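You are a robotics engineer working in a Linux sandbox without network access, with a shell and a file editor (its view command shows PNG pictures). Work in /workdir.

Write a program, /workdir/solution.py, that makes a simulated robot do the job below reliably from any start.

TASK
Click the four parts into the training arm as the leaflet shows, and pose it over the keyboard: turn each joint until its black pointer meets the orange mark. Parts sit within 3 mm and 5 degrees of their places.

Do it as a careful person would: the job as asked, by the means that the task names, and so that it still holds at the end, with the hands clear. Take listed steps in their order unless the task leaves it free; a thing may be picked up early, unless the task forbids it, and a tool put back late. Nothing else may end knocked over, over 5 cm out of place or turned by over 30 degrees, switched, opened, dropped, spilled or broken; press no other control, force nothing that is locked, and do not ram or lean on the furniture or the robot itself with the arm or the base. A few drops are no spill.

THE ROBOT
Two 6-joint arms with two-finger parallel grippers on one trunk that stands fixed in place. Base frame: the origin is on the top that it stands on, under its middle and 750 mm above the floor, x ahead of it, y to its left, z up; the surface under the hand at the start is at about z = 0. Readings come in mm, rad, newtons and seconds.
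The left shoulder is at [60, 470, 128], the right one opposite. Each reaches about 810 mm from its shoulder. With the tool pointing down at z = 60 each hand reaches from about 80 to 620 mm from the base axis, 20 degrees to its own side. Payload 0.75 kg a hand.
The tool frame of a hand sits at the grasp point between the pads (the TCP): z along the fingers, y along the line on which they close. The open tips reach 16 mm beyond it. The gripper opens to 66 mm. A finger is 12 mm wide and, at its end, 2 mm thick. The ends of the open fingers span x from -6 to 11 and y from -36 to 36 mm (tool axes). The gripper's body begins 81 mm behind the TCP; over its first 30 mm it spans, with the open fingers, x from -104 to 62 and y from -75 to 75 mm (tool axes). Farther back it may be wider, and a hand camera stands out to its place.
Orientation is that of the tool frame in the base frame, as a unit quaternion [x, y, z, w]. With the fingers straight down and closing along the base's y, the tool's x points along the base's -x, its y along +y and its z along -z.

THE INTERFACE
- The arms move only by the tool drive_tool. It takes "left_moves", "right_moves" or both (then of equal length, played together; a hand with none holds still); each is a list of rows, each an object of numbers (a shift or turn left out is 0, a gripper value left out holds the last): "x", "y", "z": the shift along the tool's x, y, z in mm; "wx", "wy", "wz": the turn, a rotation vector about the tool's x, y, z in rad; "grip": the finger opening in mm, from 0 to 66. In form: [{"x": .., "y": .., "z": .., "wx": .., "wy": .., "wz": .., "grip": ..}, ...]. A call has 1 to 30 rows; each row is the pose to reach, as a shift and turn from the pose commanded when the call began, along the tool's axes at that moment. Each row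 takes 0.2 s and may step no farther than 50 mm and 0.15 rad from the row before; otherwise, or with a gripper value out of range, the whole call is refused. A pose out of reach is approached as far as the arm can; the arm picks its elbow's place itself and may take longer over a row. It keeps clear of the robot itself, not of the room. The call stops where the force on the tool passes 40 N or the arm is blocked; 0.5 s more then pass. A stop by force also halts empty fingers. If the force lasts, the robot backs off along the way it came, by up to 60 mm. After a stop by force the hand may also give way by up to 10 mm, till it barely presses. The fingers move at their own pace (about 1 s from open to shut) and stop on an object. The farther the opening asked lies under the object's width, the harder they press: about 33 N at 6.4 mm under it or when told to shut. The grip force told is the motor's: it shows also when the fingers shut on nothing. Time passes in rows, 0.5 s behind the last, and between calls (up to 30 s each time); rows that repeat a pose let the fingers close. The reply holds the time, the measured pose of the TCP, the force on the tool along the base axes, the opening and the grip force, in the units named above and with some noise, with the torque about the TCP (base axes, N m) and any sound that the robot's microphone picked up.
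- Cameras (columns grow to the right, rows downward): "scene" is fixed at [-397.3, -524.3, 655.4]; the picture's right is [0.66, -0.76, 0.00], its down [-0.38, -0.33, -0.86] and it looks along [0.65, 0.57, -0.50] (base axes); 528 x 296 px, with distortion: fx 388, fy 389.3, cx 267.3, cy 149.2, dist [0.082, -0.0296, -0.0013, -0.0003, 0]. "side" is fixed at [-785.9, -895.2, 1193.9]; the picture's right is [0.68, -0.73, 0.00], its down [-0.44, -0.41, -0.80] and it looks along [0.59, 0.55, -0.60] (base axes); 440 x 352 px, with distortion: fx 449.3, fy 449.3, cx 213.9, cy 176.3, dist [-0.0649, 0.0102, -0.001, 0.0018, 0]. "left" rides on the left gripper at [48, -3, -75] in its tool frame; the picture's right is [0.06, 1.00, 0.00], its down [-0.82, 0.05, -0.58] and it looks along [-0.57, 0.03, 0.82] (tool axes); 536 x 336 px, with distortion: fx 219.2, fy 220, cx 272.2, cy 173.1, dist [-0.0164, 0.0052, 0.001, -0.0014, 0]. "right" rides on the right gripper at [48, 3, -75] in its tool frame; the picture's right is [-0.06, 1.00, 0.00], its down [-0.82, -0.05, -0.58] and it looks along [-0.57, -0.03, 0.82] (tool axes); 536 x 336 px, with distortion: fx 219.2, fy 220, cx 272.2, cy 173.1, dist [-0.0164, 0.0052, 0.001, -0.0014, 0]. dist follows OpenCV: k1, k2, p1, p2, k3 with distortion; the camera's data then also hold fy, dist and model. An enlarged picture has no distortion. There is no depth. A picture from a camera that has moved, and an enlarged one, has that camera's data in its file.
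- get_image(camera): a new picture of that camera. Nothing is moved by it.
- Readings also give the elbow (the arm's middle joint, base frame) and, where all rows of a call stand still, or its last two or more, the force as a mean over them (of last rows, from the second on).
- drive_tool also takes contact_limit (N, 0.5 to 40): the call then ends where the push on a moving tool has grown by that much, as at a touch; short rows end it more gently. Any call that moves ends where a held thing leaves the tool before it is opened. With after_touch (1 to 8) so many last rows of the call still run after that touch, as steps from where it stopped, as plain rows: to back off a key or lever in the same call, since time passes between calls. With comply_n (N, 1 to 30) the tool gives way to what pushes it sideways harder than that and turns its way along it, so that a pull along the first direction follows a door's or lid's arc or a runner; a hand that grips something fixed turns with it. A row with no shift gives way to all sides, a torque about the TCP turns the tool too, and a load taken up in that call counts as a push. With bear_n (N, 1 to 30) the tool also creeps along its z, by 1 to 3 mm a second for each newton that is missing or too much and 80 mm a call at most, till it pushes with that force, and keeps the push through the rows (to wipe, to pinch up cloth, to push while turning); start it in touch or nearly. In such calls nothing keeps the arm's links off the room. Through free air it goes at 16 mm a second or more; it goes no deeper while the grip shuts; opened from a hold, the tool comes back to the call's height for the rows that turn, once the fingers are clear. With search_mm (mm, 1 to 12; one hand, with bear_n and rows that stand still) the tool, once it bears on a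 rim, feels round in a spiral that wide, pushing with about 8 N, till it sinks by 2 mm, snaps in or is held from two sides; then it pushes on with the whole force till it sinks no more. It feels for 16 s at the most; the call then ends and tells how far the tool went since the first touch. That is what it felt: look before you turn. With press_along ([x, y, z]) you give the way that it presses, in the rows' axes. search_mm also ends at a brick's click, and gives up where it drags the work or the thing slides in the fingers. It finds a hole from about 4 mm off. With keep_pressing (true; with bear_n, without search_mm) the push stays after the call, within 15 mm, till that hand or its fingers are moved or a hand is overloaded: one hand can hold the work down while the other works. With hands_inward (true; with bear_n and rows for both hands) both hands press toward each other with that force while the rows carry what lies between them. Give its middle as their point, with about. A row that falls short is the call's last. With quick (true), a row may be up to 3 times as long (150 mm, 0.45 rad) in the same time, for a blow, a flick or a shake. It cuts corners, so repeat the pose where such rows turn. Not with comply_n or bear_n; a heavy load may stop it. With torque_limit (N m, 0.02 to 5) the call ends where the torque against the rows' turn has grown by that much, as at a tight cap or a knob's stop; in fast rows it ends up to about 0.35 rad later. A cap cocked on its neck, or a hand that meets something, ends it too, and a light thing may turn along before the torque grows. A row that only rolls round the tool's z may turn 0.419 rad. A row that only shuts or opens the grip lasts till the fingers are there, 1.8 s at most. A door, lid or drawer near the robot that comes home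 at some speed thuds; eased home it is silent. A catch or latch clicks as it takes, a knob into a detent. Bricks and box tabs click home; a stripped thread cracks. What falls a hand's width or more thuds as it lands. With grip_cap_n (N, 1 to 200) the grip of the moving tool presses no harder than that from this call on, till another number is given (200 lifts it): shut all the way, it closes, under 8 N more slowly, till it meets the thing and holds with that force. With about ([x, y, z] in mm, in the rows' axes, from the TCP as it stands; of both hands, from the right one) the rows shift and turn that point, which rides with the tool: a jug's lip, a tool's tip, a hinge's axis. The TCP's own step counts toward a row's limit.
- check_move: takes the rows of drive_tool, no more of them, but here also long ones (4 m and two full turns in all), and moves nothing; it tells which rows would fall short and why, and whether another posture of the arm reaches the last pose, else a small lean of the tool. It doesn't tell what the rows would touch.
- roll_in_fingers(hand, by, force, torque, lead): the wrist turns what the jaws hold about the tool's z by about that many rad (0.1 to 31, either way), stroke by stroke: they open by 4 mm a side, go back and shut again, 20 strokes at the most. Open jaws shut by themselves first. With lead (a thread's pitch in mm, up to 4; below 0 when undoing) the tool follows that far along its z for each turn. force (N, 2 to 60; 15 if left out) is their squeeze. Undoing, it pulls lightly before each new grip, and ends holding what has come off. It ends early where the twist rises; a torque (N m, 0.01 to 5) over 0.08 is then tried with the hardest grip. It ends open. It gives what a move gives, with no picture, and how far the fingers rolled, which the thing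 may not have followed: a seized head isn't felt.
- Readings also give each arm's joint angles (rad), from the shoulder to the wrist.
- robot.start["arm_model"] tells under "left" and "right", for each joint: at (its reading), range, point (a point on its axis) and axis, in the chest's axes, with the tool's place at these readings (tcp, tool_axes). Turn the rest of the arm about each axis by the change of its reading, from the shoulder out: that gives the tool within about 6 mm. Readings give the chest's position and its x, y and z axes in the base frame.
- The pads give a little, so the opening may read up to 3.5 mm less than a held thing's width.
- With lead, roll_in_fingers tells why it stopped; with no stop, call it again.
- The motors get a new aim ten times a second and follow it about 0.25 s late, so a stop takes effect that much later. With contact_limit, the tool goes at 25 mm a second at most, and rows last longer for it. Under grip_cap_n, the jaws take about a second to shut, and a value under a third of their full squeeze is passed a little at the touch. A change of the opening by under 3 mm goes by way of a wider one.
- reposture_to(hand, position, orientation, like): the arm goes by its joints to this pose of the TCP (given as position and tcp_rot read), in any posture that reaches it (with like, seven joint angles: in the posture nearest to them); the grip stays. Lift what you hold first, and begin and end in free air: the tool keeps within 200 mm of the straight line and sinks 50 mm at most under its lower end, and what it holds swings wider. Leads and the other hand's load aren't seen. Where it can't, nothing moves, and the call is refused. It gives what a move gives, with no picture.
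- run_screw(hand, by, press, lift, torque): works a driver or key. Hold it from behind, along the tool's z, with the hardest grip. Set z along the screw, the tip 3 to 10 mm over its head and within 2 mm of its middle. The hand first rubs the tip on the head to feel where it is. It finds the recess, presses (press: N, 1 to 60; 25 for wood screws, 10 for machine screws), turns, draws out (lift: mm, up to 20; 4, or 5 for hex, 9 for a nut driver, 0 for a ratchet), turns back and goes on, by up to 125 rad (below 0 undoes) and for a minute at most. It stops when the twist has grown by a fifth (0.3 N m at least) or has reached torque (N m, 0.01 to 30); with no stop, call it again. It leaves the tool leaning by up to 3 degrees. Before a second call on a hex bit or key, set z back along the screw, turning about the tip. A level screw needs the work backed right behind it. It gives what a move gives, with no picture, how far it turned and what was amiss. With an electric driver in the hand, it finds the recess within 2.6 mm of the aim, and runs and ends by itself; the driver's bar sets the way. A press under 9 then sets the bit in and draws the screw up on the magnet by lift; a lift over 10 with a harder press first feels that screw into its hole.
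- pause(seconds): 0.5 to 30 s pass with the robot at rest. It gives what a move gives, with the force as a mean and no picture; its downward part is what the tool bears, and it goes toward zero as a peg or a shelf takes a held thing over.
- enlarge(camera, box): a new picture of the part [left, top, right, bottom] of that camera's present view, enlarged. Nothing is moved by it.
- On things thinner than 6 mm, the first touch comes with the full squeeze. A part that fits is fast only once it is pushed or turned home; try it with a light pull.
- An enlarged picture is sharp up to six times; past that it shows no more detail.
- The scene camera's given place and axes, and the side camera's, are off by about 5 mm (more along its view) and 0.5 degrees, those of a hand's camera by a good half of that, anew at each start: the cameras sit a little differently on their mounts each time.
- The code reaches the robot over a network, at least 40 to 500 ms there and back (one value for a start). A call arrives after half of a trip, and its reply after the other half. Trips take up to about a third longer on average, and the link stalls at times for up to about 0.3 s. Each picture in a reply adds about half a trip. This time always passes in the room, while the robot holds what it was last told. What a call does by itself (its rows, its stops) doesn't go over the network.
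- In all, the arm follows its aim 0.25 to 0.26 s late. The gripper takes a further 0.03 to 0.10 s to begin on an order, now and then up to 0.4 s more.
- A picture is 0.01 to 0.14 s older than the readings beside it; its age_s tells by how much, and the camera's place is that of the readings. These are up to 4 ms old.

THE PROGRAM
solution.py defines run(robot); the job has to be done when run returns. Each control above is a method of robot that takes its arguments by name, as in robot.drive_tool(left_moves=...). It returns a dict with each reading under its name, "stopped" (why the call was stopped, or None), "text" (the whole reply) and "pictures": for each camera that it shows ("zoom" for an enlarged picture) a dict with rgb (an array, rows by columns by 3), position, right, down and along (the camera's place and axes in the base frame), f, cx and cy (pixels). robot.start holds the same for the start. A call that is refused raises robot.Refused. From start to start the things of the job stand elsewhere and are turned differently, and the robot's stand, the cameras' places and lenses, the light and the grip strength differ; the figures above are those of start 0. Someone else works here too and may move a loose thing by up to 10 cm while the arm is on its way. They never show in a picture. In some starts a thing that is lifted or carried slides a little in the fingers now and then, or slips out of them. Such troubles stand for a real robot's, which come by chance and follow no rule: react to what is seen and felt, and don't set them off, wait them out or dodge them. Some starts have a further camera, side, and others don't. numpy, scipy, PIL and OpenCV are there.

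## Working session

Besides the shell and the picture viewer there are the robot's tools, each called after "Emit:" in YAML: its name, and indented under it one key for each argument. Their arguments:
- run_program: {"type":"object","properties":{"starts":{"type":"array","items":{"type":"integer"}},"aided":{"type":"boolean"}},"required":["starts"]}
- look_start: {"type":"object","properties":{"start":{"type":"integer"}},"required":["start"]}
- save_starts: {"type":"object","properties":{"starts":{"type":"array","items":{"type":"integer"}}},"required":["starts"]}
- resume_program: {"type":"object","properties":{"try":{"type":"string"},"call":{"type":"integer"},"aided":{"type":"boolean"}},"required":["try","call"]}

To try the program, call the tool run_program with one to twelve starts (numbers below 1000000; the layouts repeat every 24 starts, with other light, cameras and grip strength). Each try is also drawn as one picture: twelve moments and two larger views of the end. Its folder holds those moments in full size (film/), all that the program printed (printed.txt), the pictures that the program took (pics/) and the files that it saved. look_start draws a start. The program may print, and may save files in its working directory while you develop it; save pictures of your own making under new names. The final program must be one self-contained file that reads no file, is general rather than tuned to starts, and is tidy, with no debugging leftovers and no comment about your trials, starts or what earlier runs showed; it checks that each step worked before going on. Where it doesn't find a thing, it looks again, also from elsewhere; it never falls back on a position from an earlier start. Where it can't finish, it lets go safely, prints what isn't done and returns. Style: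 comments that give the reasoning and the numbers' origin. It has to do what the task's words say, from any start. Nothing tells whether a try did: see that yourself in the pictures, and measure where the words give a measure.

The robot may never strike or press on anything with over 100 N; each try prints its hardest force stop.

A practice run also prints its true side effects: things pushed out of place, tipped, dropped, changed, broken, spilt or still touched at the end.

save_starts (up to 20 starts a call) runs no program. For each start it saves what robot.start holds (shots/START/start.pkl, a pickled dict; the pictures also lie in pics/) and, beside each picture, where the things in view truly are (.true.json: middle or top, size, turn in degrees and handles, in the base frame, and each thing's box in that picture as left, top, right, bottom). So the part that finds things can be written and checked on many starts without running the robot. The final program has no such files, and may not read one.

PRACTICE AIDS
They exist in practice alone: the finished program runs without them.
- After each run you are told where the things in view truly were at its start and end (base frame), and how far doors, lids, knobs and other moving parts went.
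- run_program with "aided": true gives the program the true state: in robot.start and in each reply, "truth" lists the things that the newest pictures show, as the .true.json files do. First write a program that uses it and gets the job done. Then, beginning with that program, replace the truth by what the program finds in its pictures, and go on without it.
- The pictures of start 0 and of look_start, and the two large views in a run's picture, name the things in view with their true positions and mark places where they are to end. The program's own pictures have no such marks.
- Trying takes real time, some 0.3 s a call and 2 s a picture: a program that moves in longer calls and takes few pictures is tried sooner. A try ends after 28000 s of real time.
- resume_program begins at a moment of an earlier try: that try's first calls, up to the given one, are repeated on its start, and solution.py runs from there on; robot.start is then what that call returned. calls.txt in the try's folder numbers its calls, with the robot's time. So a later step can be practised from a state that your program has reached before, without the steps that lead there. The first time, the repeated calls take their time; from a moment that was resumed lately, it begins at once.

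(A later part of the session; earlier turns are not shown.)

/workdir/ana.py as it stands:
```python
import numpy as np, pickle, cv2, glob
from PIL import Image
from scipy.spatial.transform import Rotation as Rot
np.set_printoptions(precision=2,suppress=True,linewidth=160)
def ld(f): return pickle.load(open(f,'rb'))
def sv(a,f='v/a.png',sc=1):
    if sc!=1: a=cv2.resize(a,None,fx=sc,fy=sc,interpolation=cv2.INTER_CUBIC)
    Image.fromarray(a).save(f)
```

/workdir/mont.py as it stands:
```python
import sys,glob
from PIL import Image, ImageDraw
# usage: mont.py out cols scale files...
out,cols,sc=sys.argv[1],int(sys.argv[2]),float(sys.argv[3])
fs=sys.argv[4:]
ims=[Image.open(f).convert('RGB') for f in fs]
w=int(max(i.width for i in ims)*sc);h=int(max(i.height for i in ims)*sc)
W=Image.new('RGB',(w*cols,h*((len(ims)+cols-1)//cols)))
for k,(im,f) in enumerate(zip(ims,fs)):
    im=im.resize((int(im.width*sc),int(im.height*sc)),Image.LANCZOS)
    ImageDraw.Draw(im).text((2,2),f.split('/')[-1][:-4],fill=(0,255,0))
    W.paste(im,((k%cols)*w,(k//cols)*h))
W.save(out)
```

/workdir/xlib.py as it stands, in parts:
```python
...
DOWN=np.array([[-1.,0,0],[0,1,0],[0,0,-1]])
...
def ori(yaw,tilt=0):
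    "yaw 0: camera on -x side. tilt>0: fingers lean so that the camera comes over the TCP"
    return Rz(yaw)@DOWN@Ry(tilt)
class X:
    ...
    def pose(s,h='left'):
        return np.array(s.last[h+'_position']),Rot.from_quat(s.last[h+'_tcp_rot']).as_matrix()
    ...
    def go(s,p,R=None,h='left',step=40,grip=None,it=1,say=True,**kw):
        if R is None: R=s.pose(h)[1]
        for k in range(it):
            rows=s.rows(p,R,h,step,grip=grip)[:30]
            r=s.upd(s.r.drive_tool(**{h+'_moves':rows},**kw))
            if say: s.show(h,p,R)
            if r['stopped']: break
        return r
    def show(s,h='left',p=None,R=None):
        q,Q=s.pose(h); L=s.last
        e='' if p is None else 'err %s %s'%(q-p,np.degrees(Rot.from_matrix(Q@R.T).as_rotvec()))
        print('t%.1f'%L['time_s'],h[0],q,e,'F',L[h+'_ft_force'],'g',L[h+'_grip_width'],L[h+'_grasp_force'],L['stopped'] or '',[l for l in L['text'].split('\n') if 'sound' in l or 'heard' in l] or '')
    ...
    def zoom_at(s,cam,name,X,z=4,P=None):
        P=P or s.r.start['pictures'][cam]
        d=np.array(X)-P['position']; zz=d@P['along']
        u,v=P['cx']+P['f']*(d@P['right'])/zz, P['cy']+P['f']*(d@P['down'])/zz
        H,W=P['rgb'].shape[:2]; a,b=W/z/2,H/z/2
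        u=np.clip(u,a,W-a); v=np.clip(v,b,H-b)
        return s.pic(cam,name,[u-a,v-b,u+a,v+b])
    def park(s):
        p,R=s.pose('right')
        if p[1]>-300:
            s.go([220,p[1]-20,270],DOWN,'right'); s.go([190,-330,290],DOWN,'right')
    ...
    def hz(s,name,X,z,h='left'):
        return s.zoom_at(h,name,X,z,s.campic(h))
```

View /workdir/v/a.png

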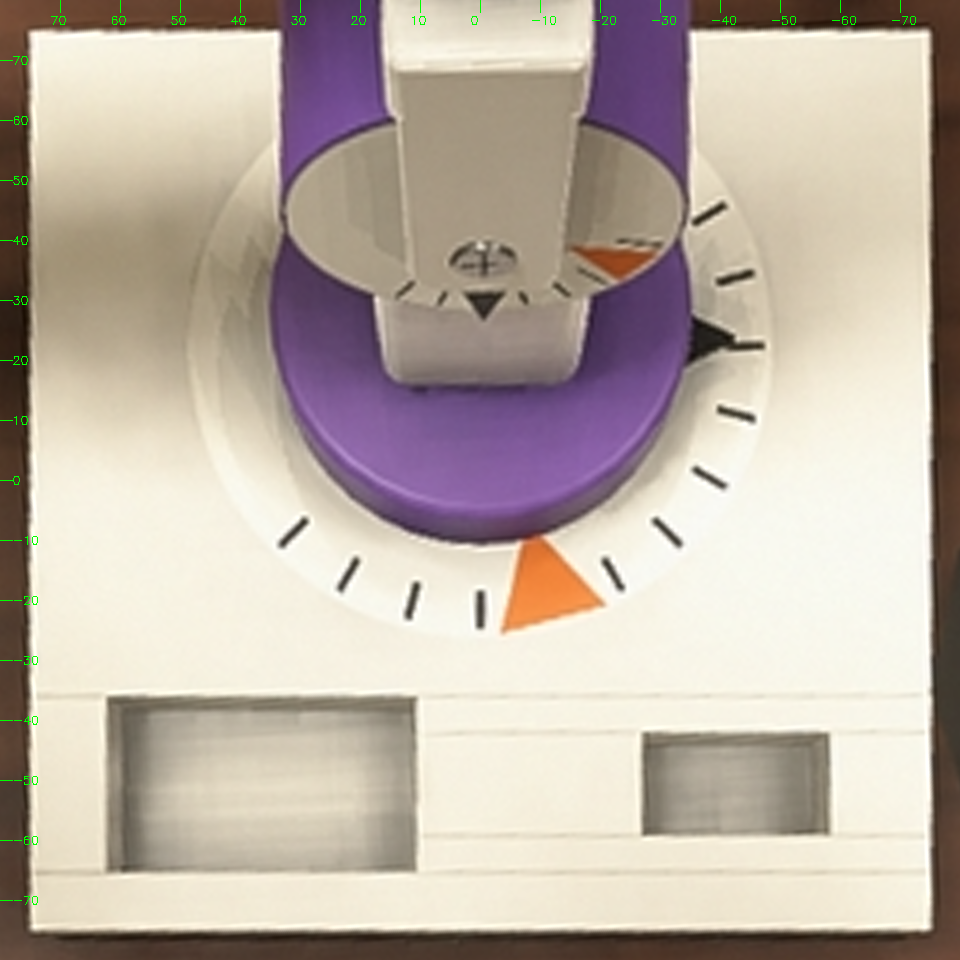

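```bash
cd /workdir; cat >> ana.py <<'E'
from scipy.optimize import least_squares
def T4(R=np.eye(3),p=(0,0,0)):
    T=np.eye(4);T[:3,:3]=R;T[:3,3]=p;return T
def exp6(d): return T4(Rot.from_rotvec(d[3:]).as_matrix(),d[:3])
def log6(T): return np.r_[T[:3,3],Rot.from_matrix(T[:3,:3]).as_rotvec()]
def deg6(T): v=log6(T); v[3:]=np.degrees(v[3:]); return v
inv=np.linalg.inv
def camT(P):
    R=np.c_[P['right'],P['down'],P['along']]; u,s,vt=np.linalg.svd(R); return T4(u@vt,P['position'])
def toolT(rd,h='left'): return T4(Rot.from_quat(rd[h+'_tcp_rot']).as_matrix(),rd[h+'_position'])
def proj(P,T,X):
    "T: model->camera"
    Y=X@T[:3,:3].T+T[:3,3]
    return np.c_[P['cx']+P['f']*Y[:,0]/Y[:,2],P['cy']+P['f']*Y[:,1]/Y[:,2]]
def rect(cx,cy,a,b,z,step,sign):
    X=[];N=[]
    for (n,h,l) in [((1,0),a,b),((-1,0),a,b),((0,1),b,a),((0,-1),b,a)]:
        n=np.array(n+(0,),float); t=np.array([-n[1],n[0],0])
        for s in np.linspace(-l+1.5,l-1.5,int(2*l/step)):
            X.append(np.array([cx,cy,z])+n*h+t*s); N.append(-n*sign)
    return np.array(X),np.array(N)
PL=[rect(0,0,75,75,26,3,1),rect(-50.5,36.2,14.6,25.6,26,2,-1),rect(-50.5,-42.6,8.6,15.6,26,2,-1)]
PX=np.vstack([p[0] for p in PL]);PN=np.vstack([p[1] for p in PL])
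def edges(P,img,T,X,N,r):
    Tn=np.cross(N,[0,0,1.])
    u=proj(P,T,X); t=proj(P,T,X+Tn*.1)-u; n=np.c_[-t[:,1],t[:,0]]; n/=np.linalg.norm(n,axis=1)[:,None]
    n*=np.sign(((proj(P,T,X+N*.1)-u)*n).sum(1))[:,None]
    s=np.arange(-r-1,r+1.01,.5)
    pts=(u[:,None]+s[None,:,None]*n[:,None]).astype(np.float32)
    pr=cv2.remap(img,pts[...,0],pts[...,1],cv2.INTER_LINEAR,borderValue=np.nan)
    g=np.nan_to_num(pr[:,2:]-pr[:,:-2]); s=s[1:-1]
    k=np.argmax((g*np.exp(-.5*(s/r/1.2)**2))[:,1:-1],1)+1; i=np.arange(len(k))
    a,b,c=g[i,k-1],g[i,k],g[i,k+1]; off=np.clip(.5*(a-c)/np.minimum(a-2*b+c,-1e-6),-1,1)*.5
    return u+(s[k]+off)[:,None]*n,n,b
def fitplate(P,T,rs=(12,8,4,2,2)):
    img=cv2.GaussianBlur(P['rgb'][...,2].astype(np.float32),(0,0),.7)
    for r in rs:
        q,n,b=edges(P,img,T,PX,PN,r); ok=b>8
        f=lambda d:((proj(P,T@exp6(d),PX[ok])-q[ok])*n[ok]).sum(1)
        s=least_squares(f,np.zeros(6),loss='cauchy',f_scale=max(.3,r/6),x_scale=[1,1,1,.01,.01,.01])
        T=T@exp6(s.x)
    return T,np.abs(s.fun),q[ok]
def coarse(P,T,R=70):
    img=cv2.GaussianBlur(P['rgb'][...,2].astype(np.float32),(0,0),2)
    gx=cv2.Sobel(img,-1,1,0)/8;gy=cv2.Sobel(img,-1,0,1)/8
    best=(-1,)
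    for a in np.radians(np.arange(-8,8.1,2)):
        T1=T@exp6([0,0,0,0,0,a]); u=proj(P,T1,PX); n=proj(P,T1,PX+PN)-u; n/=np.linalg.norm(n,axis=1)[:,None]
        d=np.mgrid[-R:R+1:3,-R:R+1:3].reshape(2,-1).T
        pts=(u[None]+d[:,None]).astype(np.float32)
        sc=np.clip(cv2.remap(gx,pts[...,0],pts[...,1],0)*n[:,0]+cv2.remap(gy,pts[...,0],pts[...,1],0)*n[:,1],0,10).sum(1)
        if sc.max()>best[0]: best=(sc.max(),T1,d[sc.argmax()])
    _,T1,d=best
    return exp6([0,0,0,-d[1]/P['f'],d[0]/P['f'],0])@T1
E
python3 - <<'E'
from ana import *
W=T4(p=[170,210,0]); out=[];ims=[]
for k in range(12):
  for z in 'z':
    P=ld('runs/007_start0/%s%02d.pkl'%(z,k)); C=camT(P)
    T=coarse(P,inv(C)@W); T,res,q=fitplate(P,T)
    Ct=W@inv(T); tool=toolT(P['read']); M=inv(tool)@C
    toolt=Ct@inv(M)
    e=deg6(inv(tool)@toolt)
    print(k,'n',(res<.5).sum(),'med %.2f'%np.median(res),'tool err',e,'world',toolt[:3,3]-tool[:3,3],np.degrees(Rot.from_matrix(toolt[:3,:3]@tool[:3,:3].T).as_rotvec()))
    im=P['rgb'].copy()
    for u in proj(P,T,PX): cv2.circle(im,tuple(np.int32(u*16)),12,(0,255,0),-1,shift=4)
    sv(im,'v/f%02d.png'%k)
print(deg6(M))
E
python3 mont.py v/a.png 4 0.75 v/f??.png
```

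```text
0 n 273 med 0.10 tool err [ 4.81  2.6  -2.25 -0.81  0.78 -0.91] world [-3.07  2.62  4.33] [1.16 0.79 0.38]
1 n 276 med 0.08 tool err [ 5.82  4.43 -0.48 -0.82 -0.03 -0.87] world [-6.53 -0.24  3.32] [0.83 0.78 0.34]
2 n 272 med 0.08 tool err [ 4.74  3.83 -2.3  -0.43  1.01 -0.71] world [-1.13  4.77  4.29] [1.08 0.62 0.4 ]
3 n 270 med 0.08 tool err [ 4.02  3.67 -2.98 -0.44  1.21 -0.69] world [-0.15  4.28  4.5 ] [1.19 0.76 0.37]
4 n 271 med 0.08 tool err [ 4.28  3.62 -2.4  -0.42  1.13 -0.71] world [-0.45  4.49  4.11] [1.17 0.64 0.4 ]
5 n 268 med 0.07 tool err [ 4.32  3.16 -3.16 -0.52  1.21 -0.77] world [-0.16  3.99  4.76] [1.35 0.57 0.41]
6 n 277 med 0.12 tool err [ 3.84 -0.71  2.39  1.39 -0.04 -0.43] world [ 4.52  0.72 -0.18] [1.   0.03 1.06]
7 n 239 med 0.11 tool err [ 4.33 -1.67  3.09  1.63  0.26 -0.48] world [ 5.31  1.63 -0.51] [ 1.16 -0.26  1.24]
8 n 191 med 0.10 tool err [ 4.8  -1.67  2.98  1.25  0.03 -0.99] world [ 5.52  1.67 -1.19] [ 0.84 -0.03  1.36]
9 n 287 med 0.10 tool err [ 3.64 -0.81  2.6   1.47  0.18 -0.14] world [4.46 0.8  0.37] [ 1.04 -0.18  1.06]
10 n 280 med 0.09 tool err [ 2.15  3.41  0.24  1.52  0.02 -0.21] world [ 2.1  -3.42  0.51] [ 1.37 -0.02  0.7 ]
11 n 228 med 0.10 tool err [ 3.65  1.43 -0.22  0.57 -0.3  -0.51] world [ 3.36 -1.43  1.44] [0.37 0.3  0.68]
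[ 47.97  -2.77 -75.61 -28.05 -26.36  83.63]
```

View /workdir/v/a.png

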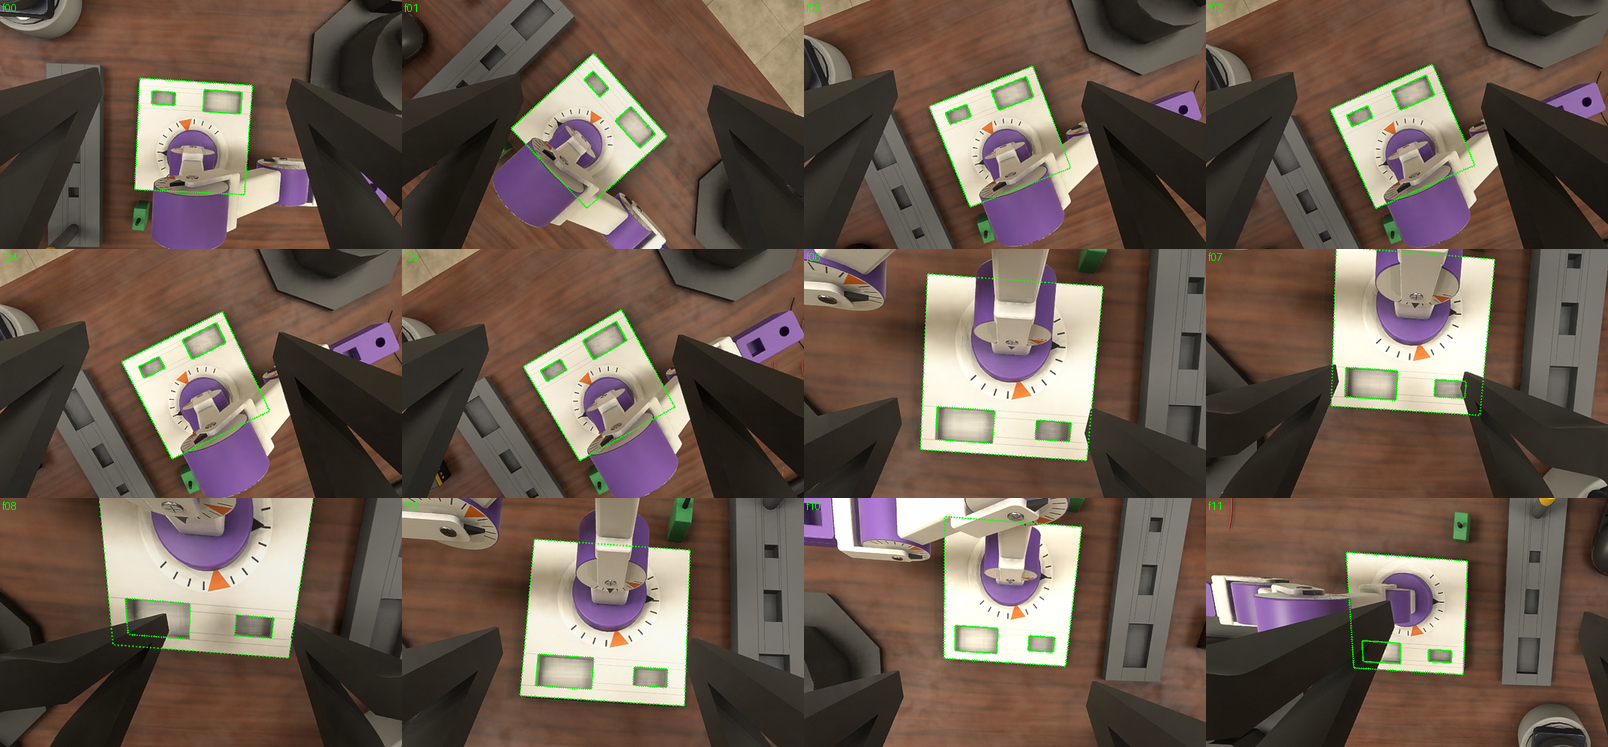

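```bash
cd /workdir; cat > kin.py <<'E'
def ik(p,R,side=1):
    "joint angles (6), elbow, wrist for the TCP pose; None if out of reach"
    S=np.array([60,470*side,128.]); w=np.array(p)-200*R[:,2]; d=w-S
    head=np.arctan2(d[1],d[0]); r=np.hypot(d[0],d[1]); D=np.hypot(r,d[2]); L1,L2=305.9,300.
    if D>L1+L2-2: return None
    up=np.pi/2-np.arctan2(d[2],r)-np.arccos((L1**2+D**2-L2**2)/(2*L1*D))
    e=np.array([L1*np.sin(up),L1*np.cos(up)]); pitch=np.arctan2(e[1]-d[2],r-e[0])
    q1=up-.1974; q3=pitch-q1+np.pi/2
    F=Rot.from_euler('ZY',[head,pitch]).as_matrix()
    G=F.T@R@np.array([[0,0,1.],[0,1,0],[-1,0,0]]).T
    a,b,c=Rot.from_matrix(G).as_euler('XYX')
    return np.array([-side*head,q1,q3,-side*a,b,-side*c]),S+np.array([e[0]*np.cos(head),e[0]*np.sin(head),e[1]]),w
E
cat kin.py >> ana.py
python3 - <<'E'
from ana import *
for k in [0,1,2,6,9,13]:
    P=ld('runs/007_start0/z%02d.pkl'%k); rd=P['read']
    for h,s in [('left',1),('right',-1)][:1+(k==0)]:
        T=toolT(rd,h); q,e,w=ik(T[:3,3],T[:3,:3],s); print(np.round(q,3),np.delete(rd[h+'_joint angles'],2),e,rd[h+'_elbow'])
E
```

```text
[ 0.99 -0.14  1.5   0.49  2.02  1.16] [ 0.99 -0.14  1.5   0.49  2.02  1.16] [ 68.86 456.38 433.47] [69.0, 454.8, 431.6]
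[ 0.82 -0.55  1.86  0.01  1.81  0.83] [ 0.82 -0.55  1.86  0.01  1.81  0.83] [ -12.82 -547.66  414.78] [-14.2, -547.0, 413.3]
[ 0.94 -0.38  1.7   0.52  1.71  1.82] [ 0.94 -0.38  1.7   0.52  1.71  1.82] [ 26.82 515.19 428.72] [26.7, 515.4, 429.6]
[ 1.08 -0.05  1.38  0.39  2.19  0.81] [ 1.08 -0.05  1.38  0.39  2.19  0.81] [ 81.38 430.18 430.54] [78.6, 428.6, 433.9]
[ 1.75 -0.28  2.06 -0.51  1.49 -1.31] [ 1.76 -0.28  2.06 -0.51  1.49 -1.31] [ 64.85 495.96 432.76] [63.8, 494.4, 435.3]
[ 1.93 -0.23  2.07 -0.65  1.59 -1.13] [ 1.93 -0.23  2.07 -0.65  1.59 -1.13] [ 63.71 479.85 433.72] [62.7, 480.4, 432.0]
[ 1.08  0.4   1.07  0.    1.7  -0.49] [ 1.08  0.4   1.06  0.    1.7  -0.49] [141.   319.28 381.57] [140.5, 320.5, 382.8]
```

```bash
cd /workdir; cat kin.py >> xlib.py; cat > e1.py <<'E'
def run(robot):
    x=X(robot)
    y0=[t for t in robot.start['truth'] if t['name']=='training arm shoulder'][0]['pivot'][1]
    p,R=x.pose(); x.go([p[0],p[1],340],DOWN,say=False)
    x.park()
    B=[160,y0,26]
    k=0
    for p,yaw,tilt in [([200,0,340],0,0),([130,0,330],0,25),([130,0,330],45,30),([100,0,330],90,30),([130,-50,330],135,30),([130,-50,330],90,10),([130,0,330],0,0),([130,50,330],-90,0),([130,20,330],-135,10),([110,0,300],-180,30),([110,0,200],-180,30),([110,0,130],-180,30),([115,0,100],-180,20),([90,0,200],-180,40),([90,0,300],-180,20),([220,0,330],-180,0),([280,0,330],-180,0),([260,0,330],-220,20)]:
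        p=[p[0],p[1]+y0,p[2]]
        s=ik(p,ori(yaw,tilt))
        if s is None or abs(s[0][4])>2.15 or abs(s[0][5])>3: print('skip',k,s); k+=1; continue
        x.go(p,ori(yaw,tilt),it=1,say=False); x.show()
        x.hz('z%02d'%k,B,1.8 if p[2]>150 else 1.2)
        k+=1
    x.zoom_at('scene','s0',[192,y0+90,160],6)
    x.zoom_at('scene','s1',[192,y0,210],6)
    x.zoom_at('scene','s2',[192,y0,90],6)
    x.zoom_at('scene','s3',[160,y0,30],6)
    print('\n'*3000)
E
cat xlib.py e1.py > solution.py
```

```text
(no output)
```

Emit:
run_program:
  starts: [3,12,16,22]
  aided: true

```text
start 3: the program ran to its end; ended at 41 s after 43 calls; force stops 0; side effects: none; picture: runs/008_start3/film.png
truly, at the start (base frame, mm): battery pack middle [154.0, -9.0, 25.0], turned 2.0 degrees; radio receiver middle [321.0, 142.0, 25.0], turned 67.0 degrees; signal lamp middle [203.0, -105.0, 16.0], turned -101.0 degrees; stylus middle [336.0, -2.0, 63.0], turned 2.0 degrees; training arm shoulder middle [192.0, 160.0, 196.0], turned to 0.0 degrees (shut -30.0, open 75.0); training arm elbow middle [192.0, 224.0, 166.0], turned to 45.0 degrees (shut -75.0, open 45.0); usb stick middle [372.0, -242.0, 154.0], turned -177.0 degrees; left mouse button middle [322.0, -94.0, 23.0], slid to -0.0 (shut 0.0, open 1.0); scroll wheel middle [325.0, -109.0, 22.0], turned to -0.0 degrees (shut 0.0, open 360.0); right mouse button middle [318.0, -123.0, 23.0], slid to -0.0 (shut 0.0, open 1.0); training arm wrist middle [192.0, 298.0, 145.0], turned to -45.0 degrees (shut -75.0, open 75.0); mouse middle [295.0, -105.0, 18.0], turned -98.0 degrees; keypad point key middle [469.0, -29.0, 20.0], slid to -0.0 (shut 0.0, open 4.0); keypad enter key middle [479.0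, -48.0, 21.0], slid to -0.0 (shut 0.0, open 4.0); arm kit rack middle [236.0, -6.0, 40.0], turned 2.0 degrees; keypad zero key middle [468.0, -1.0, 20.0], slid to -0.0 (shut 0.0, open 4.0)
truly, at the end (base frame, mm): battery pack middle [154.0, -9.0, 25.0], turned 2.0 degrees; radio receiver middle [321.0, 142.0, 25.0], turned 67.0 degrees; signal lamp middle [203.0, -105.0, 16.0], turned -101.0 degrees; stylus middle [336.0, -2.0, 63.0], turned 2.0 degrees; training arm shoulder middle [192.0, 160.0, 196.0], turned to 0.0 degrees (shut -30.0, open 75.0); training arm elbow middle [192.0, 224.0, 166.0], turned to 45.0 degrees (shut -75.0, open 45.0); eject button middle [388.0, -272.0, 255.0], slid to -0.0 (shut 0.0, open 1.0); training arm leaflet middle [265.0, -335.0, 115.0], turned -90.0 degrees; training arm wrist middle [192.0, 298.0, 145.0], turned to -45.0 degrees (shut -75.0, open 75.0); training arm turret middle [192.0, 160.0, 68.0], turned to 90.0 degrees (shut -45.0, open 135.0); disc tray middle [451.0, -264.0, 262.0], slid to 0.0 (shut 0.0, open 130.0); training arm middle [170.0, 160.0, 13.0], turned -90.0 degrees; usb stick middle [330.0, -491.0, 8.0], turned -22.0 degrees; arm kit rack middle [236.0, -6.0, 40.0], turned 2.0 degrees; right mouse button middle [318.0, -123.0, 23.0], slid to -0.0 (shut 0.0, open 1.0); mouse middle [295.0, -105.0, 18.0], turned -98.0 degrees
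truly, parts that move: training arm shoulder turns from -30 (shut) to 75 (open) degrees: 0 at the start, 0 to 0 on the way, 0 at the end; training arm elbow turns from -75 (shut) to 45 (open) degrees: 45 at the start, 45 to 45 on the way, 45 at the end; left mouse button slides from 0 (shut) to 1 (open) mm: -0 at the start, -0 to -0 on the way, -0 at the end; scroll wheel turns from 0 (shut) to 360 (open) degrees: -0 at the start, -0 to -0 on the way, -0 at the end; right mouse button slides from 0 (shut) to 1 (open) mm: -0 at the start, -0 to -0 on the way, -0 at the end; training arm wrist turns from -75 (shut) to 75 (open) degrees: -45 at the start, -45 to -45 on the way, -45 at the end; keypad point key slides from 0 (shut) to 4 (open) mm: -0 at the start, -0 to -0 on the way, -0 at the end; keypad enter key slides from 0 (shut) to 4 (open) mm: -0 at the start, -0 to -0 on the way, -0 at the end

start 12: the program ran to its end; ended at 59 s after 43 calls; force stops 0; side effects: none; picture: runs/008_start12/film.png
truly, at the start (base frame, mm): battery pack middle [112.0, -49.0, 18.0], turned -81.0 degrees; radio receiver middle [388.0, 10.0, 25.0], turned 36.0 degrees; signal lamp middle [371.0, 241.0, 16.0], turned -49.0 degrees; stylus middle [330.0, 55.0, 63.0], turned 0.0 degrees; usb stick middle [372.0, -192.0, 154.0], turned -177.0 degrees; left mouse button middle [322.0, -44.0, 23.0], slid to -0.0 (shut 0.0, open 1.0); computer power button middle [387.0, -197.0, 317.0], slid to -0.0 (shut 0.0, open 1.0); eject button middle [388.0, -222.0, 255.0], slid to -0.0 (shut 0.0, open 1.0); scroll wheel middle [325.0, -59.0, 22.0], turned to -0.0 degrees (shut 0.0, open 360.0); right mouse button middle [318.0, -73.0, 23.0], slid to -0.0 (shut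 0.0, open 1.0); training arm elbow middle [192.0, 274.0, 166.0], turned to 45.0 degrees (shut -75.0, open 45.0); training arm shoulder middle [192.0, 210.0, 196.0], turned to 0.0 degrees (shut -30.0, open 75.0); disc tray middle [451.0, -214.0, 262.0], slid to 0.0 (shut 0.0, open 130.0); mouse middle [295.0, -55.0, 18.0], turned -98.0 degrees; training arm wrist middle [192.0, 348.0, 145.0], turned to -45.0 degrees (shut -75.0, open 75.0); keypad point key middle [469.0, 21.0, 20.0], slid to -0.0 (shut 0.0, open 4.0)
truly, at the end (base frame, mm): battery pack middle [112.0, -49.0, 18.0], turned -81.0 degrees; radio receiver middle [388.0, 10.0, 25.0], turned 36.0 degrees; signal lamp middle [371.0, 241.0, 16.0], turned -49.0 degrees; stylus middle [330.0, 55.0, 63.0], turned 0.0 degrees; training arm shoulder middle [192.0, 210.0, 196.0], turned to 0.0 degrees (shut -30.0, open 75.0); training arm elbow middle [192.0, 274.0, 166.0], turned to 45.0 degrees (shut -75.0, open 45.0); eject button middle [388.0, -222.0, 255.0], slid to -0.0 (shut 0.0, open 1.0); training arm leaflet middle [265.0, -285.0, 115.0], turned -90.0 degrees; computer power button middle [387.0, -197.0, 317.0], slid to -0.0 (shut 0.0, open 1.0); training arm wrist middle [192.0, 348.0, 145.0], turned to -45.0 degrees (shut -75.0, open 75.0); training arm turret middle [192.0, 210.0, 68.0], turned to 90.0 degrees (shut -45.0, open 135.0); disc tray middle [451.0, -214.0, 262.0], slid to 0.0 (shut 0.0, open 130.0); training arm middle [170.0, 210.0, 13.0], turned -90.0 degrees; usb stick middle [330.0, -441.0, 8.0], turned -22.0 degrees; arm kit rack middle [230.0, 55.0, 40.0], turned 0.0 degrees; blank disc middle [275.0, -550.0, 10.0], turned -90.0 degrees
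truly, parts that move: left mouse button slides from 0 (shut) to 1 (open) mm: -0 at the start, -0 to -0 on the way, -0 at the end; computer power button slides from 0 (shut) to 1 (open) mm: -0 at the start, -0 to -0 on the way, -0 at the end; eject button slides from 0 (shut) to 1 (open) mm: -0 at the start, -0 to -0 on the way, -0 at the end; scroll wheel turns from 0 (shut) to 360 (open) degrees: -0 at the start, -0 to -0 on the way, -0 at the end; right mouse button slides from 0 (shut) to 1 (open) mm: -0 at the start, -0 to -0 on the way, -0 at the end; training arm elbow turns from -75 (shut) to 45 (open) degrees: 45 at the start, 45 to 45 on the way, 45 at the end; training arm shoulder turns from -30 (shut) to 75 (open) degrees: 0 at the start, 0 to 0 on the way, 0 at the end; disc tray slides from 0 (shut) to 130 (open) mm: 0 at the start, 0 to 0 on the way, 0 at the end

start 16: the program ran to its end; ended at 45 s after 43 calls; force stops 0; side effects: none; picture: runs/008_start16/film.png
truly, at the start (base frame, mm): battery pack middle [110.0, -82.0, 18.0], turned 80.0 degrees; radio receiver middle [390.0, 144.0, 25.0], turned 119.0 degrees; signal lamp middle [347.0, 11.0, 16.0], turned 63.0 degrees; stylus middle [318.0, 68.0, 63.0], turned 0.0 degrees; usb stick middle [372.0, -192.0, 154.0], turned -177.0 degrees; training arm shoulder middle [192.0, 210.0, 196.0], turned to 0.0 degrees (shut -30.0, open 75.0); training arm elbow middle [192.0, 274.0, 166.0], turned to 45.0 degrees (shut -75.0, open 45.0); disc tray middle [451.0, -214.0, 262.0], slid to 0.0 (shut 0.0, open 130.0); scroll wheel middle [325.0, -59.0, 22.0], turned to -0.0 degrees (shut 0.0, open 360.0); left mouse button middle [322.0, -44.0, 23.0], slid to -0.0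 (shut 0.0, open 1.0); right mouse button middle [318.0, -73.0, 23.0], slid to -0.0 (shut 0.0, open 1.0); mouse middle [295.0, -55.0, 18.0], turned -98.0 degrees; training arm wrist middle [192.0, 348.0, 145.0], turned to -45.0 degrees (shut -75.0, open 75.0); keypad enter key middle [479.0, 2.0, 21.0], slid to -0.0 (shut 0.0, open 4.0); keypad point key middle [469.0, 21.0, 20.0], slid to -0.0 (shut 0.0, open 4.0); keypad three key middle [488.0, 21.0, 22.0], slid to -0.0 (shut 0.0, open 4.0)
truly, at the end (base frame, mm): battery pack middle [110.0, -82.0, 18.0], turned 80.0 degrees; radio receiver middle [390.0, 144.0, 25.0], turned 119.0 degrees; signal lamp middle [347.0, 11.0, 16.0], turned 63.0 degrees; stylus middle [318.0, 68.0, 63.0], turned 0.0 degrees; training arm shoulder middle [192.0, 210.0, 196.0], turned to 0.0 degrees (shut -30.0, open 75.0); training arm elbow middle [192.0, 274.0, 166.0], turned to 45.0 degrees (shut -75.0, open 45.0); training arm leaflet middle [242.0, -284.0, 115.0], turned -84.0 degrees; training arm wrist middle [192.0, 348.0, 145.0], turned to -45.0 degrees (shut -75.0, open 75.0); eject button middle [388.0, -222.0, 255.0], slid to -0.0 (shut 0.0, open 1.0); training arm turret middle [192.0, 210.0, 68.0], turned to 90.0 degrees (shut -45.0, open 135.0); usb stick middle [372.0, -192.0, 154.0], turned -177.0 degrees; disc tray middle [451.0, -214.0, 262.0], slid to 0.0 (shut 0.0, open 130.0); training arm middle [170.0, 210.0, 13.0], turned -90.0 degrees; usb stick middle [325.0, -431.0, 8.0], turned -15.0 degrees; arm kit rack middle [218.0, 68.0, 40.0], turned 0.0 degrees; right alt key middle [464.0, 223.0, 20.0], slid to -0.0 (shut 0.0, open 4.0)
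truly, parts that move: training arm shoulder turns from -30 (shut) to 75 (open) degrees: 0 at the start, 0 to 0 on the way, 0 at the end; training arm elbow turns from -75 (shut) to 45 (open) degrees: 45 at the start, 45 to 45 on the way, 45 at the end; disc tray slides from 0 (shut) to 130 (open) mm: 0 at the start, 0 to 0 on the way, 0 at the end; scroll wheel turns from 0 (shut) to 360 (open) degrees: -0 at the start, -0 to -0 on the way, -0 at the end; left mouse button slides from 0 (shut) to 1 (open) mm: -0 at the start, -0 to -0 on the way, -0 at the end; right mouse button slides from 0 (shut) to 1 (open) mm: -0 at the start, -0 to -0 on the way, -0 at the end; training arm wrist turns from -75 (shut) to 75 (open) degrees: -45 at the start, -45 to -45 on the way, -45 at the end; keypad enter key slides from 0 (shut) to 4 (open) mm: -0 at the start, -0 to -0 on the way, -0 at the end

start 22: the program ran to its end; ended at 44 s after 39 calls; force stops 0; side effects: none; picture: runs/008_start22/film.png
truly, at the start (base frame, mm): battery pack middle [146.0, -7.0, 18.0], turned -103.0 degrees; radio receiver middle [288.0, 229.0, 25.0], turned 5.0 degrees; signal lamp middle [270.0, 60.0, 16.0], turned 17.0 degrees; stylus middle [330.0, 105.0, 63.0], turned 0.0 degrees; training arm wrist middle [191.0, 399.0, 132.0], turned to -37.5 degrees (shut -75.0, open 75.0); training arm elbow middle [192.0, 326.0, 163.0], turned to 45.0 degrees (shut -75.0, open 45.0); training arm shoulder middle [192.0, 264.0, 196.0], turned to 2.5 degrees (shut -30.0, open 75.0); twenty-four volt fan middle [425.0, -430.0, 13.0], turned -71.0 degrees; twenty-four volt fan rotor middle [425.0, -430.0, 11.0], turned to -0.0 degrees (shut 0.0, open 360.0); twelve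 volt fan middle [398.0, -560.0, 13.0], turned -94.0 degrees; twelve volt fan rotor middle [398.0, -560.0, 11.0], turned to -0.0 degrees (shut 0.0, open 360.0); fan lead middle [328.0, 538.0, 19.0]; fan lead middle [285.0, 562.0, 20.0]; usb stick middle [330.0, -391.0, 8.0], turned -22.0 degrees; blank disc middle [275.0, -500.0, 10.0], turned -90.0 degrees; fan lead middle [375.0, 549.0, 15.0]
truly, at the end (base frame, mm): battery pack middle [146.0, -7.0, 18.0], turned -103.0 degrees; radio receiver middle [288.0, 229.0, 25.0], turned 5.0 degrees; signal lamp middle [270.0, 60.0, 16.0], turned 17.0 degrees; stylus middle [330.0, 105.0, 63.0], turned 0.0 degrees; training arm shoulder middle [192.0, 264.0, 196.0], turned to 2.5 degrees (shut -30.0, open 75.0); training arm elbow middle [192.0, 326.0, 163.0], turned to 45.0 degrees (shut -75.0, open 45.0); training arm wrist middle [191.0, 399.0, 132.0], turned to -37.5 degrees (shut -75.0, open 75.0); twenty-four volt fan middle [425.0, -430.0, 13.0], turned -71.0 degrees; twenty-four volt fan rotor middle [425.0, -430.0, 11.0], turned to -0.0 degrees (shut 0.0, open 360.0); twelve volt fan middle [398.0, -560.0, 13.0], turned -94.0 degrees; twelve volt fan rotor middle [398.0, -560.0, 11.0], turned to -0.0 degrees (shut 0.0, open 360.0); training arm turret middle [192.0, 260.0, 68.0], turned to 90.3 degrees (shut -45.0, open 135.0); usb stick middle [330.0, -391.0, 8.0], turned -22.0 degrees; blank disc middle [275.0, -500.0, 10.0], turned -90.0 degrees; disc holder middle [275.0, -500.0, 10.0], turned -90.0 degrees; twelve volt fan plug middle [517.0, -546.0, 5.0], turned -94.0 degrees
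truly, parts that move: training arm wrist turns from -75 (shut) to 75 (open) degrees: -37.5 at the start, -37.5 to -37.5 on the way, -37.5 at the end; training arm elbow turns from -75 (shut) to 45 (open) degrees: 45 at the start, 45 to 45 on the way, 45 at the end; training arm shoulder turns from -30 (shut) to 75 (open) degrees: 2.5 at the start, 2.5 to 2.5 on the way, 2.5 at the end; twenty-four volt fan rotor turns from 0 (shut) to 360 (open) degrees: -0 at the start, -0 to -0 on the way, -0 at the end; twelve volt fan rotor turns from 0 (shut) to 360 (open) degrees: -0 at the start, -0 to -0 on the way, -0 at the end; training arm turret turns from -45 (shut) to 135 (open) degrees: 90.3 at the start, 90.3 to 90.3 on the way, 90.3 at the end
```

```bash
cd /workdir; cat > a1.py <<'E'
from ana import *
D={}
for run,y0 in [('007_start0',210),('008_start3',160),('008_start12',210),('008_start16',210),('008_start22',260)]:
    W=T4(p=[170,y0,0]); L=[]; print(run)
    for f in sorted(glob.glob('runs/%s/z??.pkl'%run)):
        P=ld(f); C=camT(P)
        try: T=coarse(P,inv(C)@W); T,res,q=fitplate(P,T)
        except Exception as e: continue
        Ct=W@inv(T); tool=toolT(P['read']); M=inv(tool)@C
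        toolt=Ct@inv(M); n=(res<.5).sum()
        if n<185: continue
        L.append((P['read'],tool,toolt,n))
        if run!='007_start0': print(f[-7:-4],n,np.delete(P['read']['left_joint angles'],2),'tool',deg6(inv(tool)@toolt).round(1),'world',(toolt[:3,3]-tool[:3,3]).round(1),np.degrees(Rot.from_matrix(toolt[:3,:3]@tool[:3,:3].T).as_rotvec()).round(1))
    D[run]=L
pickle.dump(D,open('err.pkl','wb'))
E
python3 a1.py; python3 mont.py v/a.png 4 0.75 runs/008_start{3,12,16,22}/s?.png
```

```text
007_start0
008_start3
z01 282 [1.12 0.01 1.27 0.42 2.02 1.27] tool [ 7.2 -7.2  1.7  1.1  0.1 -0.8] world [-7.3 -7.2  1.4] [-0.7  0.1  1.1]
z02 278 [ 1.04 -0.24  1.57  0.52  1.66  1.9 ] tool [ 8.2  1.6  1.2  1.2  1.1 -0.8] world [-6.5 -4.3  3.1] [-1.2  0.4  1.3]
z03 275 [ 1.38 -0.45  1.75  0.1   1.32  2.96] tool [ 6.  10.1 -0.8  0.   1.2 -0.9] world [-10.1  -4.9   3.7] [-1.2  0.4  0.8]
z04 277 [ 1.4  -0.45  1.75  0.05  1.31  3.05] tool [ 6.1 11.  -0.2 -0.   1.  -0.9] world [-10.5  -6.    3.2] [-1.1  0.4  0.7]
z05 291 [ 1.38 -0.04  1.29  0.04  1.72  2.96] tool [ 3.9  9.5 -1.2 -0.1  1.5 -0.7] world [-9.4 -3.7  1.9] [-1.5  0.2  0.7]
z06 298 [ 1.33 -0.06  1.28  0.    1.91  1.34] tool [ 6.8 -5.9 -1.6  1.1  0.5 -0.6] world [-6.8 -6.   1.7] [-1.1  0.5  0.6]
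z07 248 [ 1.31 -0.25  1.49 -0.    1.9  -0.27] tool [-5.8 -6.  -1.4  0.5 -1.  -0.6] world [-6.  -5.7  1.4] [-1.   0.5  0.6]
z08 243 [ 1.42 -0.1   1.36 -0.15  1.99 -0.98] tool [-11.4  -0.1  -3.   -0.2  -0.4  -0.6] world [-8.4 -8.3  0.9] [-0.5  0.   0.5]
z09 285 [ 1.74 -0.12  1.56 -0.53  1.77 -1.5 ] tool [-9.   7.3 -4.2 -0.3 -0.4 -0.4] world [-9.9 -7.3 -0.9] [-0.4  0.4  0.2]
z10 279 [ 1.74 -0.15  1.91 -0.53  1.48 -1.35] tool [-8.5  4.7 -3.2 -0.4 -0.7 -0.9] world [-9.1 -4.5 -1.5] [-0.7  0.8  0.6]
z11 222 [ 1.73 -0.07  2.06 -0.54  1.28 -1.22] tool [-9.3  3.9 -2.  -0.2 -0.8 -1.1] world [-9.1 -4.  -2.8] [-0.7  0.8  0.8]
z12 190 [ 1.62 -0.04  2.11 -0.4   1.11 -1.32] tool [-8.8  4.2 -0.4 -0.3 -0.5 -1.2] world [-8.4 -4.3 -2.6] [-0.8  0.5  1. ]
z13 280 [ 1.86 -0.07  1.95 -0.65  1.52 -1.18] tool [-9.4  4.  -3.  -0.1 -0.8 -0.7] world [-9.2 -3.8 -3.8] [-0.6  0.8  0.5]
z14 293 [ 1.71 -0.14  1.52 -0.37  1.79 -1.51] tool [-10.    7.8  -3.   -0.2  -0.3  -0.5] world [-10.4  -7.8  -0.8] [-0.4  0.3  0.4]
z16 223 [ 0.95  0.14  1.05  0.01  1.95 -2.19] tool [-3.6  6.7 -2.  -1.1  0.3 -0.6] world [-3.6 -6.6  2.1] [-1.  -0.3  0.6]
008_start12
z01 280 [ 1.04 -0.14  1.44  0.41  2.03  1.19] tool [-0.9 -3.   4.6 -1.  -1.2 -2.8] world [-1.1 -3.  -4.6] [ 2.  -1.2  2.2]
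z02 274 [ 0.93 -0.36  1.69  0.53  1.72  1.82] tool [ 1.4  1.3  6.5  0.4 -1.6 -2.2] world [-4.1 -2.2 -4.9] [ 1.7 -0.6  2.1]
z03 279 [ 1.33 -0.6   1.86  0.12  1.37  2.92] tool [ 2.1  3.1  4.4  1.2 -0.2 -1.8] world [-3.1 -4.  -2.8] [ 0.2 -0.2  2.1]
z04 287 [ 1.37 -0.59  1.85  0.04  1.36  3.05] tool [ 2.2  3.8  4.6  1.4 -0.1 -1.7] world [-3.4 -4.5 -2.9] [ 0.1 -0.3  2.1]
z05 295 [ 1.32 -0.2   1.46  0.05  1.71  2.92] tool [ 1.   4.6  3.8  1.6 -0.  -2.1] world [-4.7 -1.7 -3.5] [ 0.  -1.2  2.4]
z06 299 [ 1.3  -0.23  1.46 -0.01  1.9   1.31] tool [-2.4 -2.6  2.  -0.5 -1.  -2.4] world [ 2.4 -2.6 -2. ] [ 0.5 -1.   2.4]
z07 245 [ 1.25 -0.4   1.62  0.    1.92 -0.32] tool [-3.4  2.7  3.  -1.1  0.2 -2.5] world [ 2.7 -3.4 -3. ] [ 0.2 -1.1  2.5]
z08 239 [ 1.4  -0.26  1.52 -0.15  1.98 -1.01] tool [-5.6  4.3  0.9 -0.7  1.5 -2.5] world [-0.7 -6.8 -1.9] [ 0.3 -1.8  2.4]
z09 285 [ 1.76 -0.29  1.73 -0.53  1.79 -1.48] tool [-1.6  8.3  0.4  0.1  1.4 -2.1] world [-1.2 -8.3 -1.2] [-1.  -1.5  1.9]
z10 285 [ 1.76 -0.31  2.06 -0.52  1.5  -1.32] tool [-1.2  6.5  1.6 -0.4  1.2 -2. ] world [-0.4 -6.5 -1.9] [-1.3 -1.2  1.5]
z11 246 [ 1.76 -0.21  2.24 -0.55  1.26 -1.18] tool [-2.2  7.1  2.5 -0.4  1.2 -1.6] world [-0.7 -7.1 -3.2] [-1.2 -1.1  1.2]
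z12 196 [ 1.63 -0.2   2.28 -0.4   1.12 -1.32] tool [-2.4  6.2  3.7 -0.4  1.2 -1.6] world [-0.9 -6.2 -4.3] [-0.9 -1.2  1.4]
z13 285 [ 1.92 -0.22  2.09 -0.63  1.57 -1.14] tool [-1.3  7.   1.2 -0.6  1.2 -2. ] world [-0.2 -7.  -1.9] [-1.8 -1.2  1.1]
z14 283 [ 1.74 -0.3   1.69 -0.37  1.8  -1.48] tool [-2.1  7.2  1.   0.   1.4 -2.2] world [-1.6 -7.2 -1.7] [-0.8 -1.4  2.1]
z16 222 [ 0.86  0.01  1.22  0.01  1.93 -2.27] tool [-0.6  5.   2.4  0.9  1.1 -2.4] world [-0.6 -5.  -2.3] [ 0.9 -1.1  2.4]
008_start16
z01 273 [ 1.04 -0.15  1.46  0.41  2.03  1.18] tool [-8.3  2.1 -0.1 -4.1 -2.1 -2.1] world [ 7.7  2.1 -3.3] [ 4.6 -2.2  0.2]
z02 253 [ 0.93 -0.38  1.7   0.53  1.72  1.82] tool [-8.9  0.4  2.3 -1.9 -4.1 -1.1] world [ 4.3  4.9 -6.5] [ 4.4 -1.4 -0. ]
z03 285 [ 1.33 -0.6   1.85  0.12  1.38  2.91] tool [-5.4 -3.8  3.7  2.3 -3.3  0.5] world [ 3.8  2.8 -5.9] [ 3.3 -2.2  0.8]
z04 278 [ 1.37 -0.59  1.85  0.05  1.36  3.05] tool [-4.7 -4.   3.8  2.7 -2.9  0.5] world [ 3.7  2.6 -5.6] [ 3.1 -2.2  0.9]
z05 293 [ 1.32 -0.2   1.46  0.05  1.71  2.91] tool [-5.3 -2.6  2.   2.8 -3.  -0.7] world [ 2.6  4.8 -2.9] [ 3.  -2.6  1.1]
z06 289 [ 1.3  -0.23  1.47 -0.    1.9   1.31] tool [-9.1  0.9 -0.3 -3.7 -2.7 -1.2] world [9.1 1.  0.3] [ 3.8 -2.6  1.3]
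z07 241 [ 1.25 -0.4   1.62  0.    1.92 -0.33] tool [-0.6  8.9  0.  -2.5  3.2 -1.3] world [ 8.9 -0.7 -0. ] [ 3.2 -2.5  1.3]
z08 243 [ 1.4  -0.26  1.52 -0.16  1.98 -1.01] tool [ 1.1  6.6 -1.2  0.1  4.3 -1.4] world [ 5.3 -4.   1.3] [ 3.  -3.1  1.4]
z09 282 [ 1.76 -0.29  1.73 -0.53  1.79 -1.47] tool [ 4.1  4.5 -0.7  1.8  3.8 -0.5] world [ 3.2 -4.5  2.6] [ 1.4 -3.7  1.3]
z10 293 [ 1.77 -0.3   2.06 -0.52  1.49 -1.32] tool [6.6 3.4 0.8 1.3 3.8 0.2] world [ 6.  -3.4  2.6] [ 1.1 -3.9  0.5]
z11 266 [ 1.76 -0.21  2.23 -0.54  1.27 -1.19] tool [6.8 3.3 1.9 0.9 3.9 0.7] world [ 6.8 -3.3  1.8] [ 1.2 -3.9 -0.2]
z12 194 [ 1.62 -0.2   2.29 -0.4   1.11 -1.32] tool [6.7 1.1 2.3 1.4 3.7 1.1] world [ 7.1 -1.1  0.2] [ 1.7 -3.7 -0.5]
z13 296 [ 1.92 -0.22  2.09 -0.64  1.57 -1.14] tool [6.5 5.  0.7 0.5 4.1 0. ] world [ 5.4 -5.1  3.4] [ 0.4 -4.1  0.2]
z14 284 [ 1.73 -0.3   1.69 -0.36  1.8  -1.49] tool [ 3.8  3.6 -0.1  2.1  3.8 -0.6] world [ 3.5 -3.6  1.4] [ 1.8 -3.8  1.3]
z16 218 [ 0.87  0.    1.22  0.02  1.92 -2.27] tool [ 2.5  1.9 -0.6  3.9  1.  -1.3] world [ 2.5 -1.9  0.6] [ 3.9 -1.   1.3]
008_start22
z01 279 [ 0.95 -0.28  1.58  0.38  2.06  1.09] tool [-8.2  3.2  1.4 -2.8 -0.6  0.6] world [ 6.9  3.1 -4.6] [ 2.3 -0.6 -1.6]
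z02 203 [ 0.78 -0.49  1.79  0.54  1.82  1.71] tool [17.  30.2 20.8  3.3 -8.4  3.6] world [-39.2   3.6  -9.3] [ 2.6 -9.2 -1.6]
z03 283 [ 1.22 -0.75  1.93  0.18  1.47  2.82] tool [-7.9 -4.3  4.6  1.1 -2.4  2. ] world [ 4.3  4.5 -8. ] [ 2.4 -1.9 -1.2]
z04 284 [ 1.32 -0.73  1.93  0.05  1.42  3.05] tool [-6.4 -5.8  4.8  1.4 -2.   2.1] world [ 5.2  4.  -7.4] [ 2.3 -1.9 -1.1]
z05 293 [ 1.27 -0.36  1.6   0.06  1.73  2.86] tool [-6.8 -2.9  3.7  1.5 -2.2  1.5] world [ 2.8  6.1 -4.9] [ 2.2 -1.8 -1.3]
z06 288 [ 1.24 -0.38  1.61 -0.    1.92  1.25] tool [-9.3  1.8  2.5 -2.8 -1.2  1.1] world [ 9.3  1.9 -2.4] [ 2.8 -1.1 -1.1]
z07 241 [ 1.16 -0.54  1.72  0.    1.96 -0.42] tool [-0.4  6.4  2.8 -1.   2.5  1.1] world [ 6.4 -0.4 -2.8] [ 2.5 -1.  -1.1]
z08 245 [ 1.36 -0.41  1.65 -0.16  2.   -1.05] tool [2.4 3.9 1.9 0.7 2.7 1.2] world [ 4.6 -0.8 -1.4] [ 2.5 -1.2 -1. ]
z09 281 [ 1.8  -0.45  1.85 -0.53  1.83 -1.46] tool [2.9 1.1 3.2 1.6 2.4 1.9] world [ 4.1 -1.1 -1.3] [ 2.3 -2.4 -0.9]
z10 285 [ 1.81 -0.47  2.2  -0.52  1.55 -1.3 ] tool [ 5.  -1.6  4.7  0.9  2.3  2.2] world [ 6.8  1.5 -1.5] [ 1.9 -2.3 -1.4]
z11 267 [ 1.81 -0.39  2.39 -0.53  1.3  -1.16] tool [ 5.  -1.4  5.5  0.7  2.3  2.6] world [ 7.1  1.3 -2.3] [ 1.9 -2.3 -1.9]
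z12 191 [ 1.64 -0.37  2.44 -0.4   1.13 -1.31] tool [ 4.5 -3.5  5.5  1.   2.2  2.7] world [ 6.2  3.5 -3.6] [ 1.9 -2.2 -2.1]
z13 295 [ 1.99 -0.39  2.23 -0.61  1.63 -1.09] tool [5.2 0.  5.1 0.4 2.4 2.1] world [ 7.3 -0.  -0.6] [ 1.6 -2.4 -1.4]
z14 289 [ 1.77 -0.45  1.82 -0.38  1.84 -1.46] tool [ 3.9 -0.4  3.7  1.5  2.1  1.6] world [ 5.   0.4 -2.1] [ 2.  -2.1 -1. ]
z16 233 [ 0.76 -0.13  1.37  0.01  1.9  -2.38] tool [ 0.8 -1.8  1.8  2.6  0.1  1.2] world [ 0.8  1.8 -1.8] [ 2.5 -0.1 -1.2]
```

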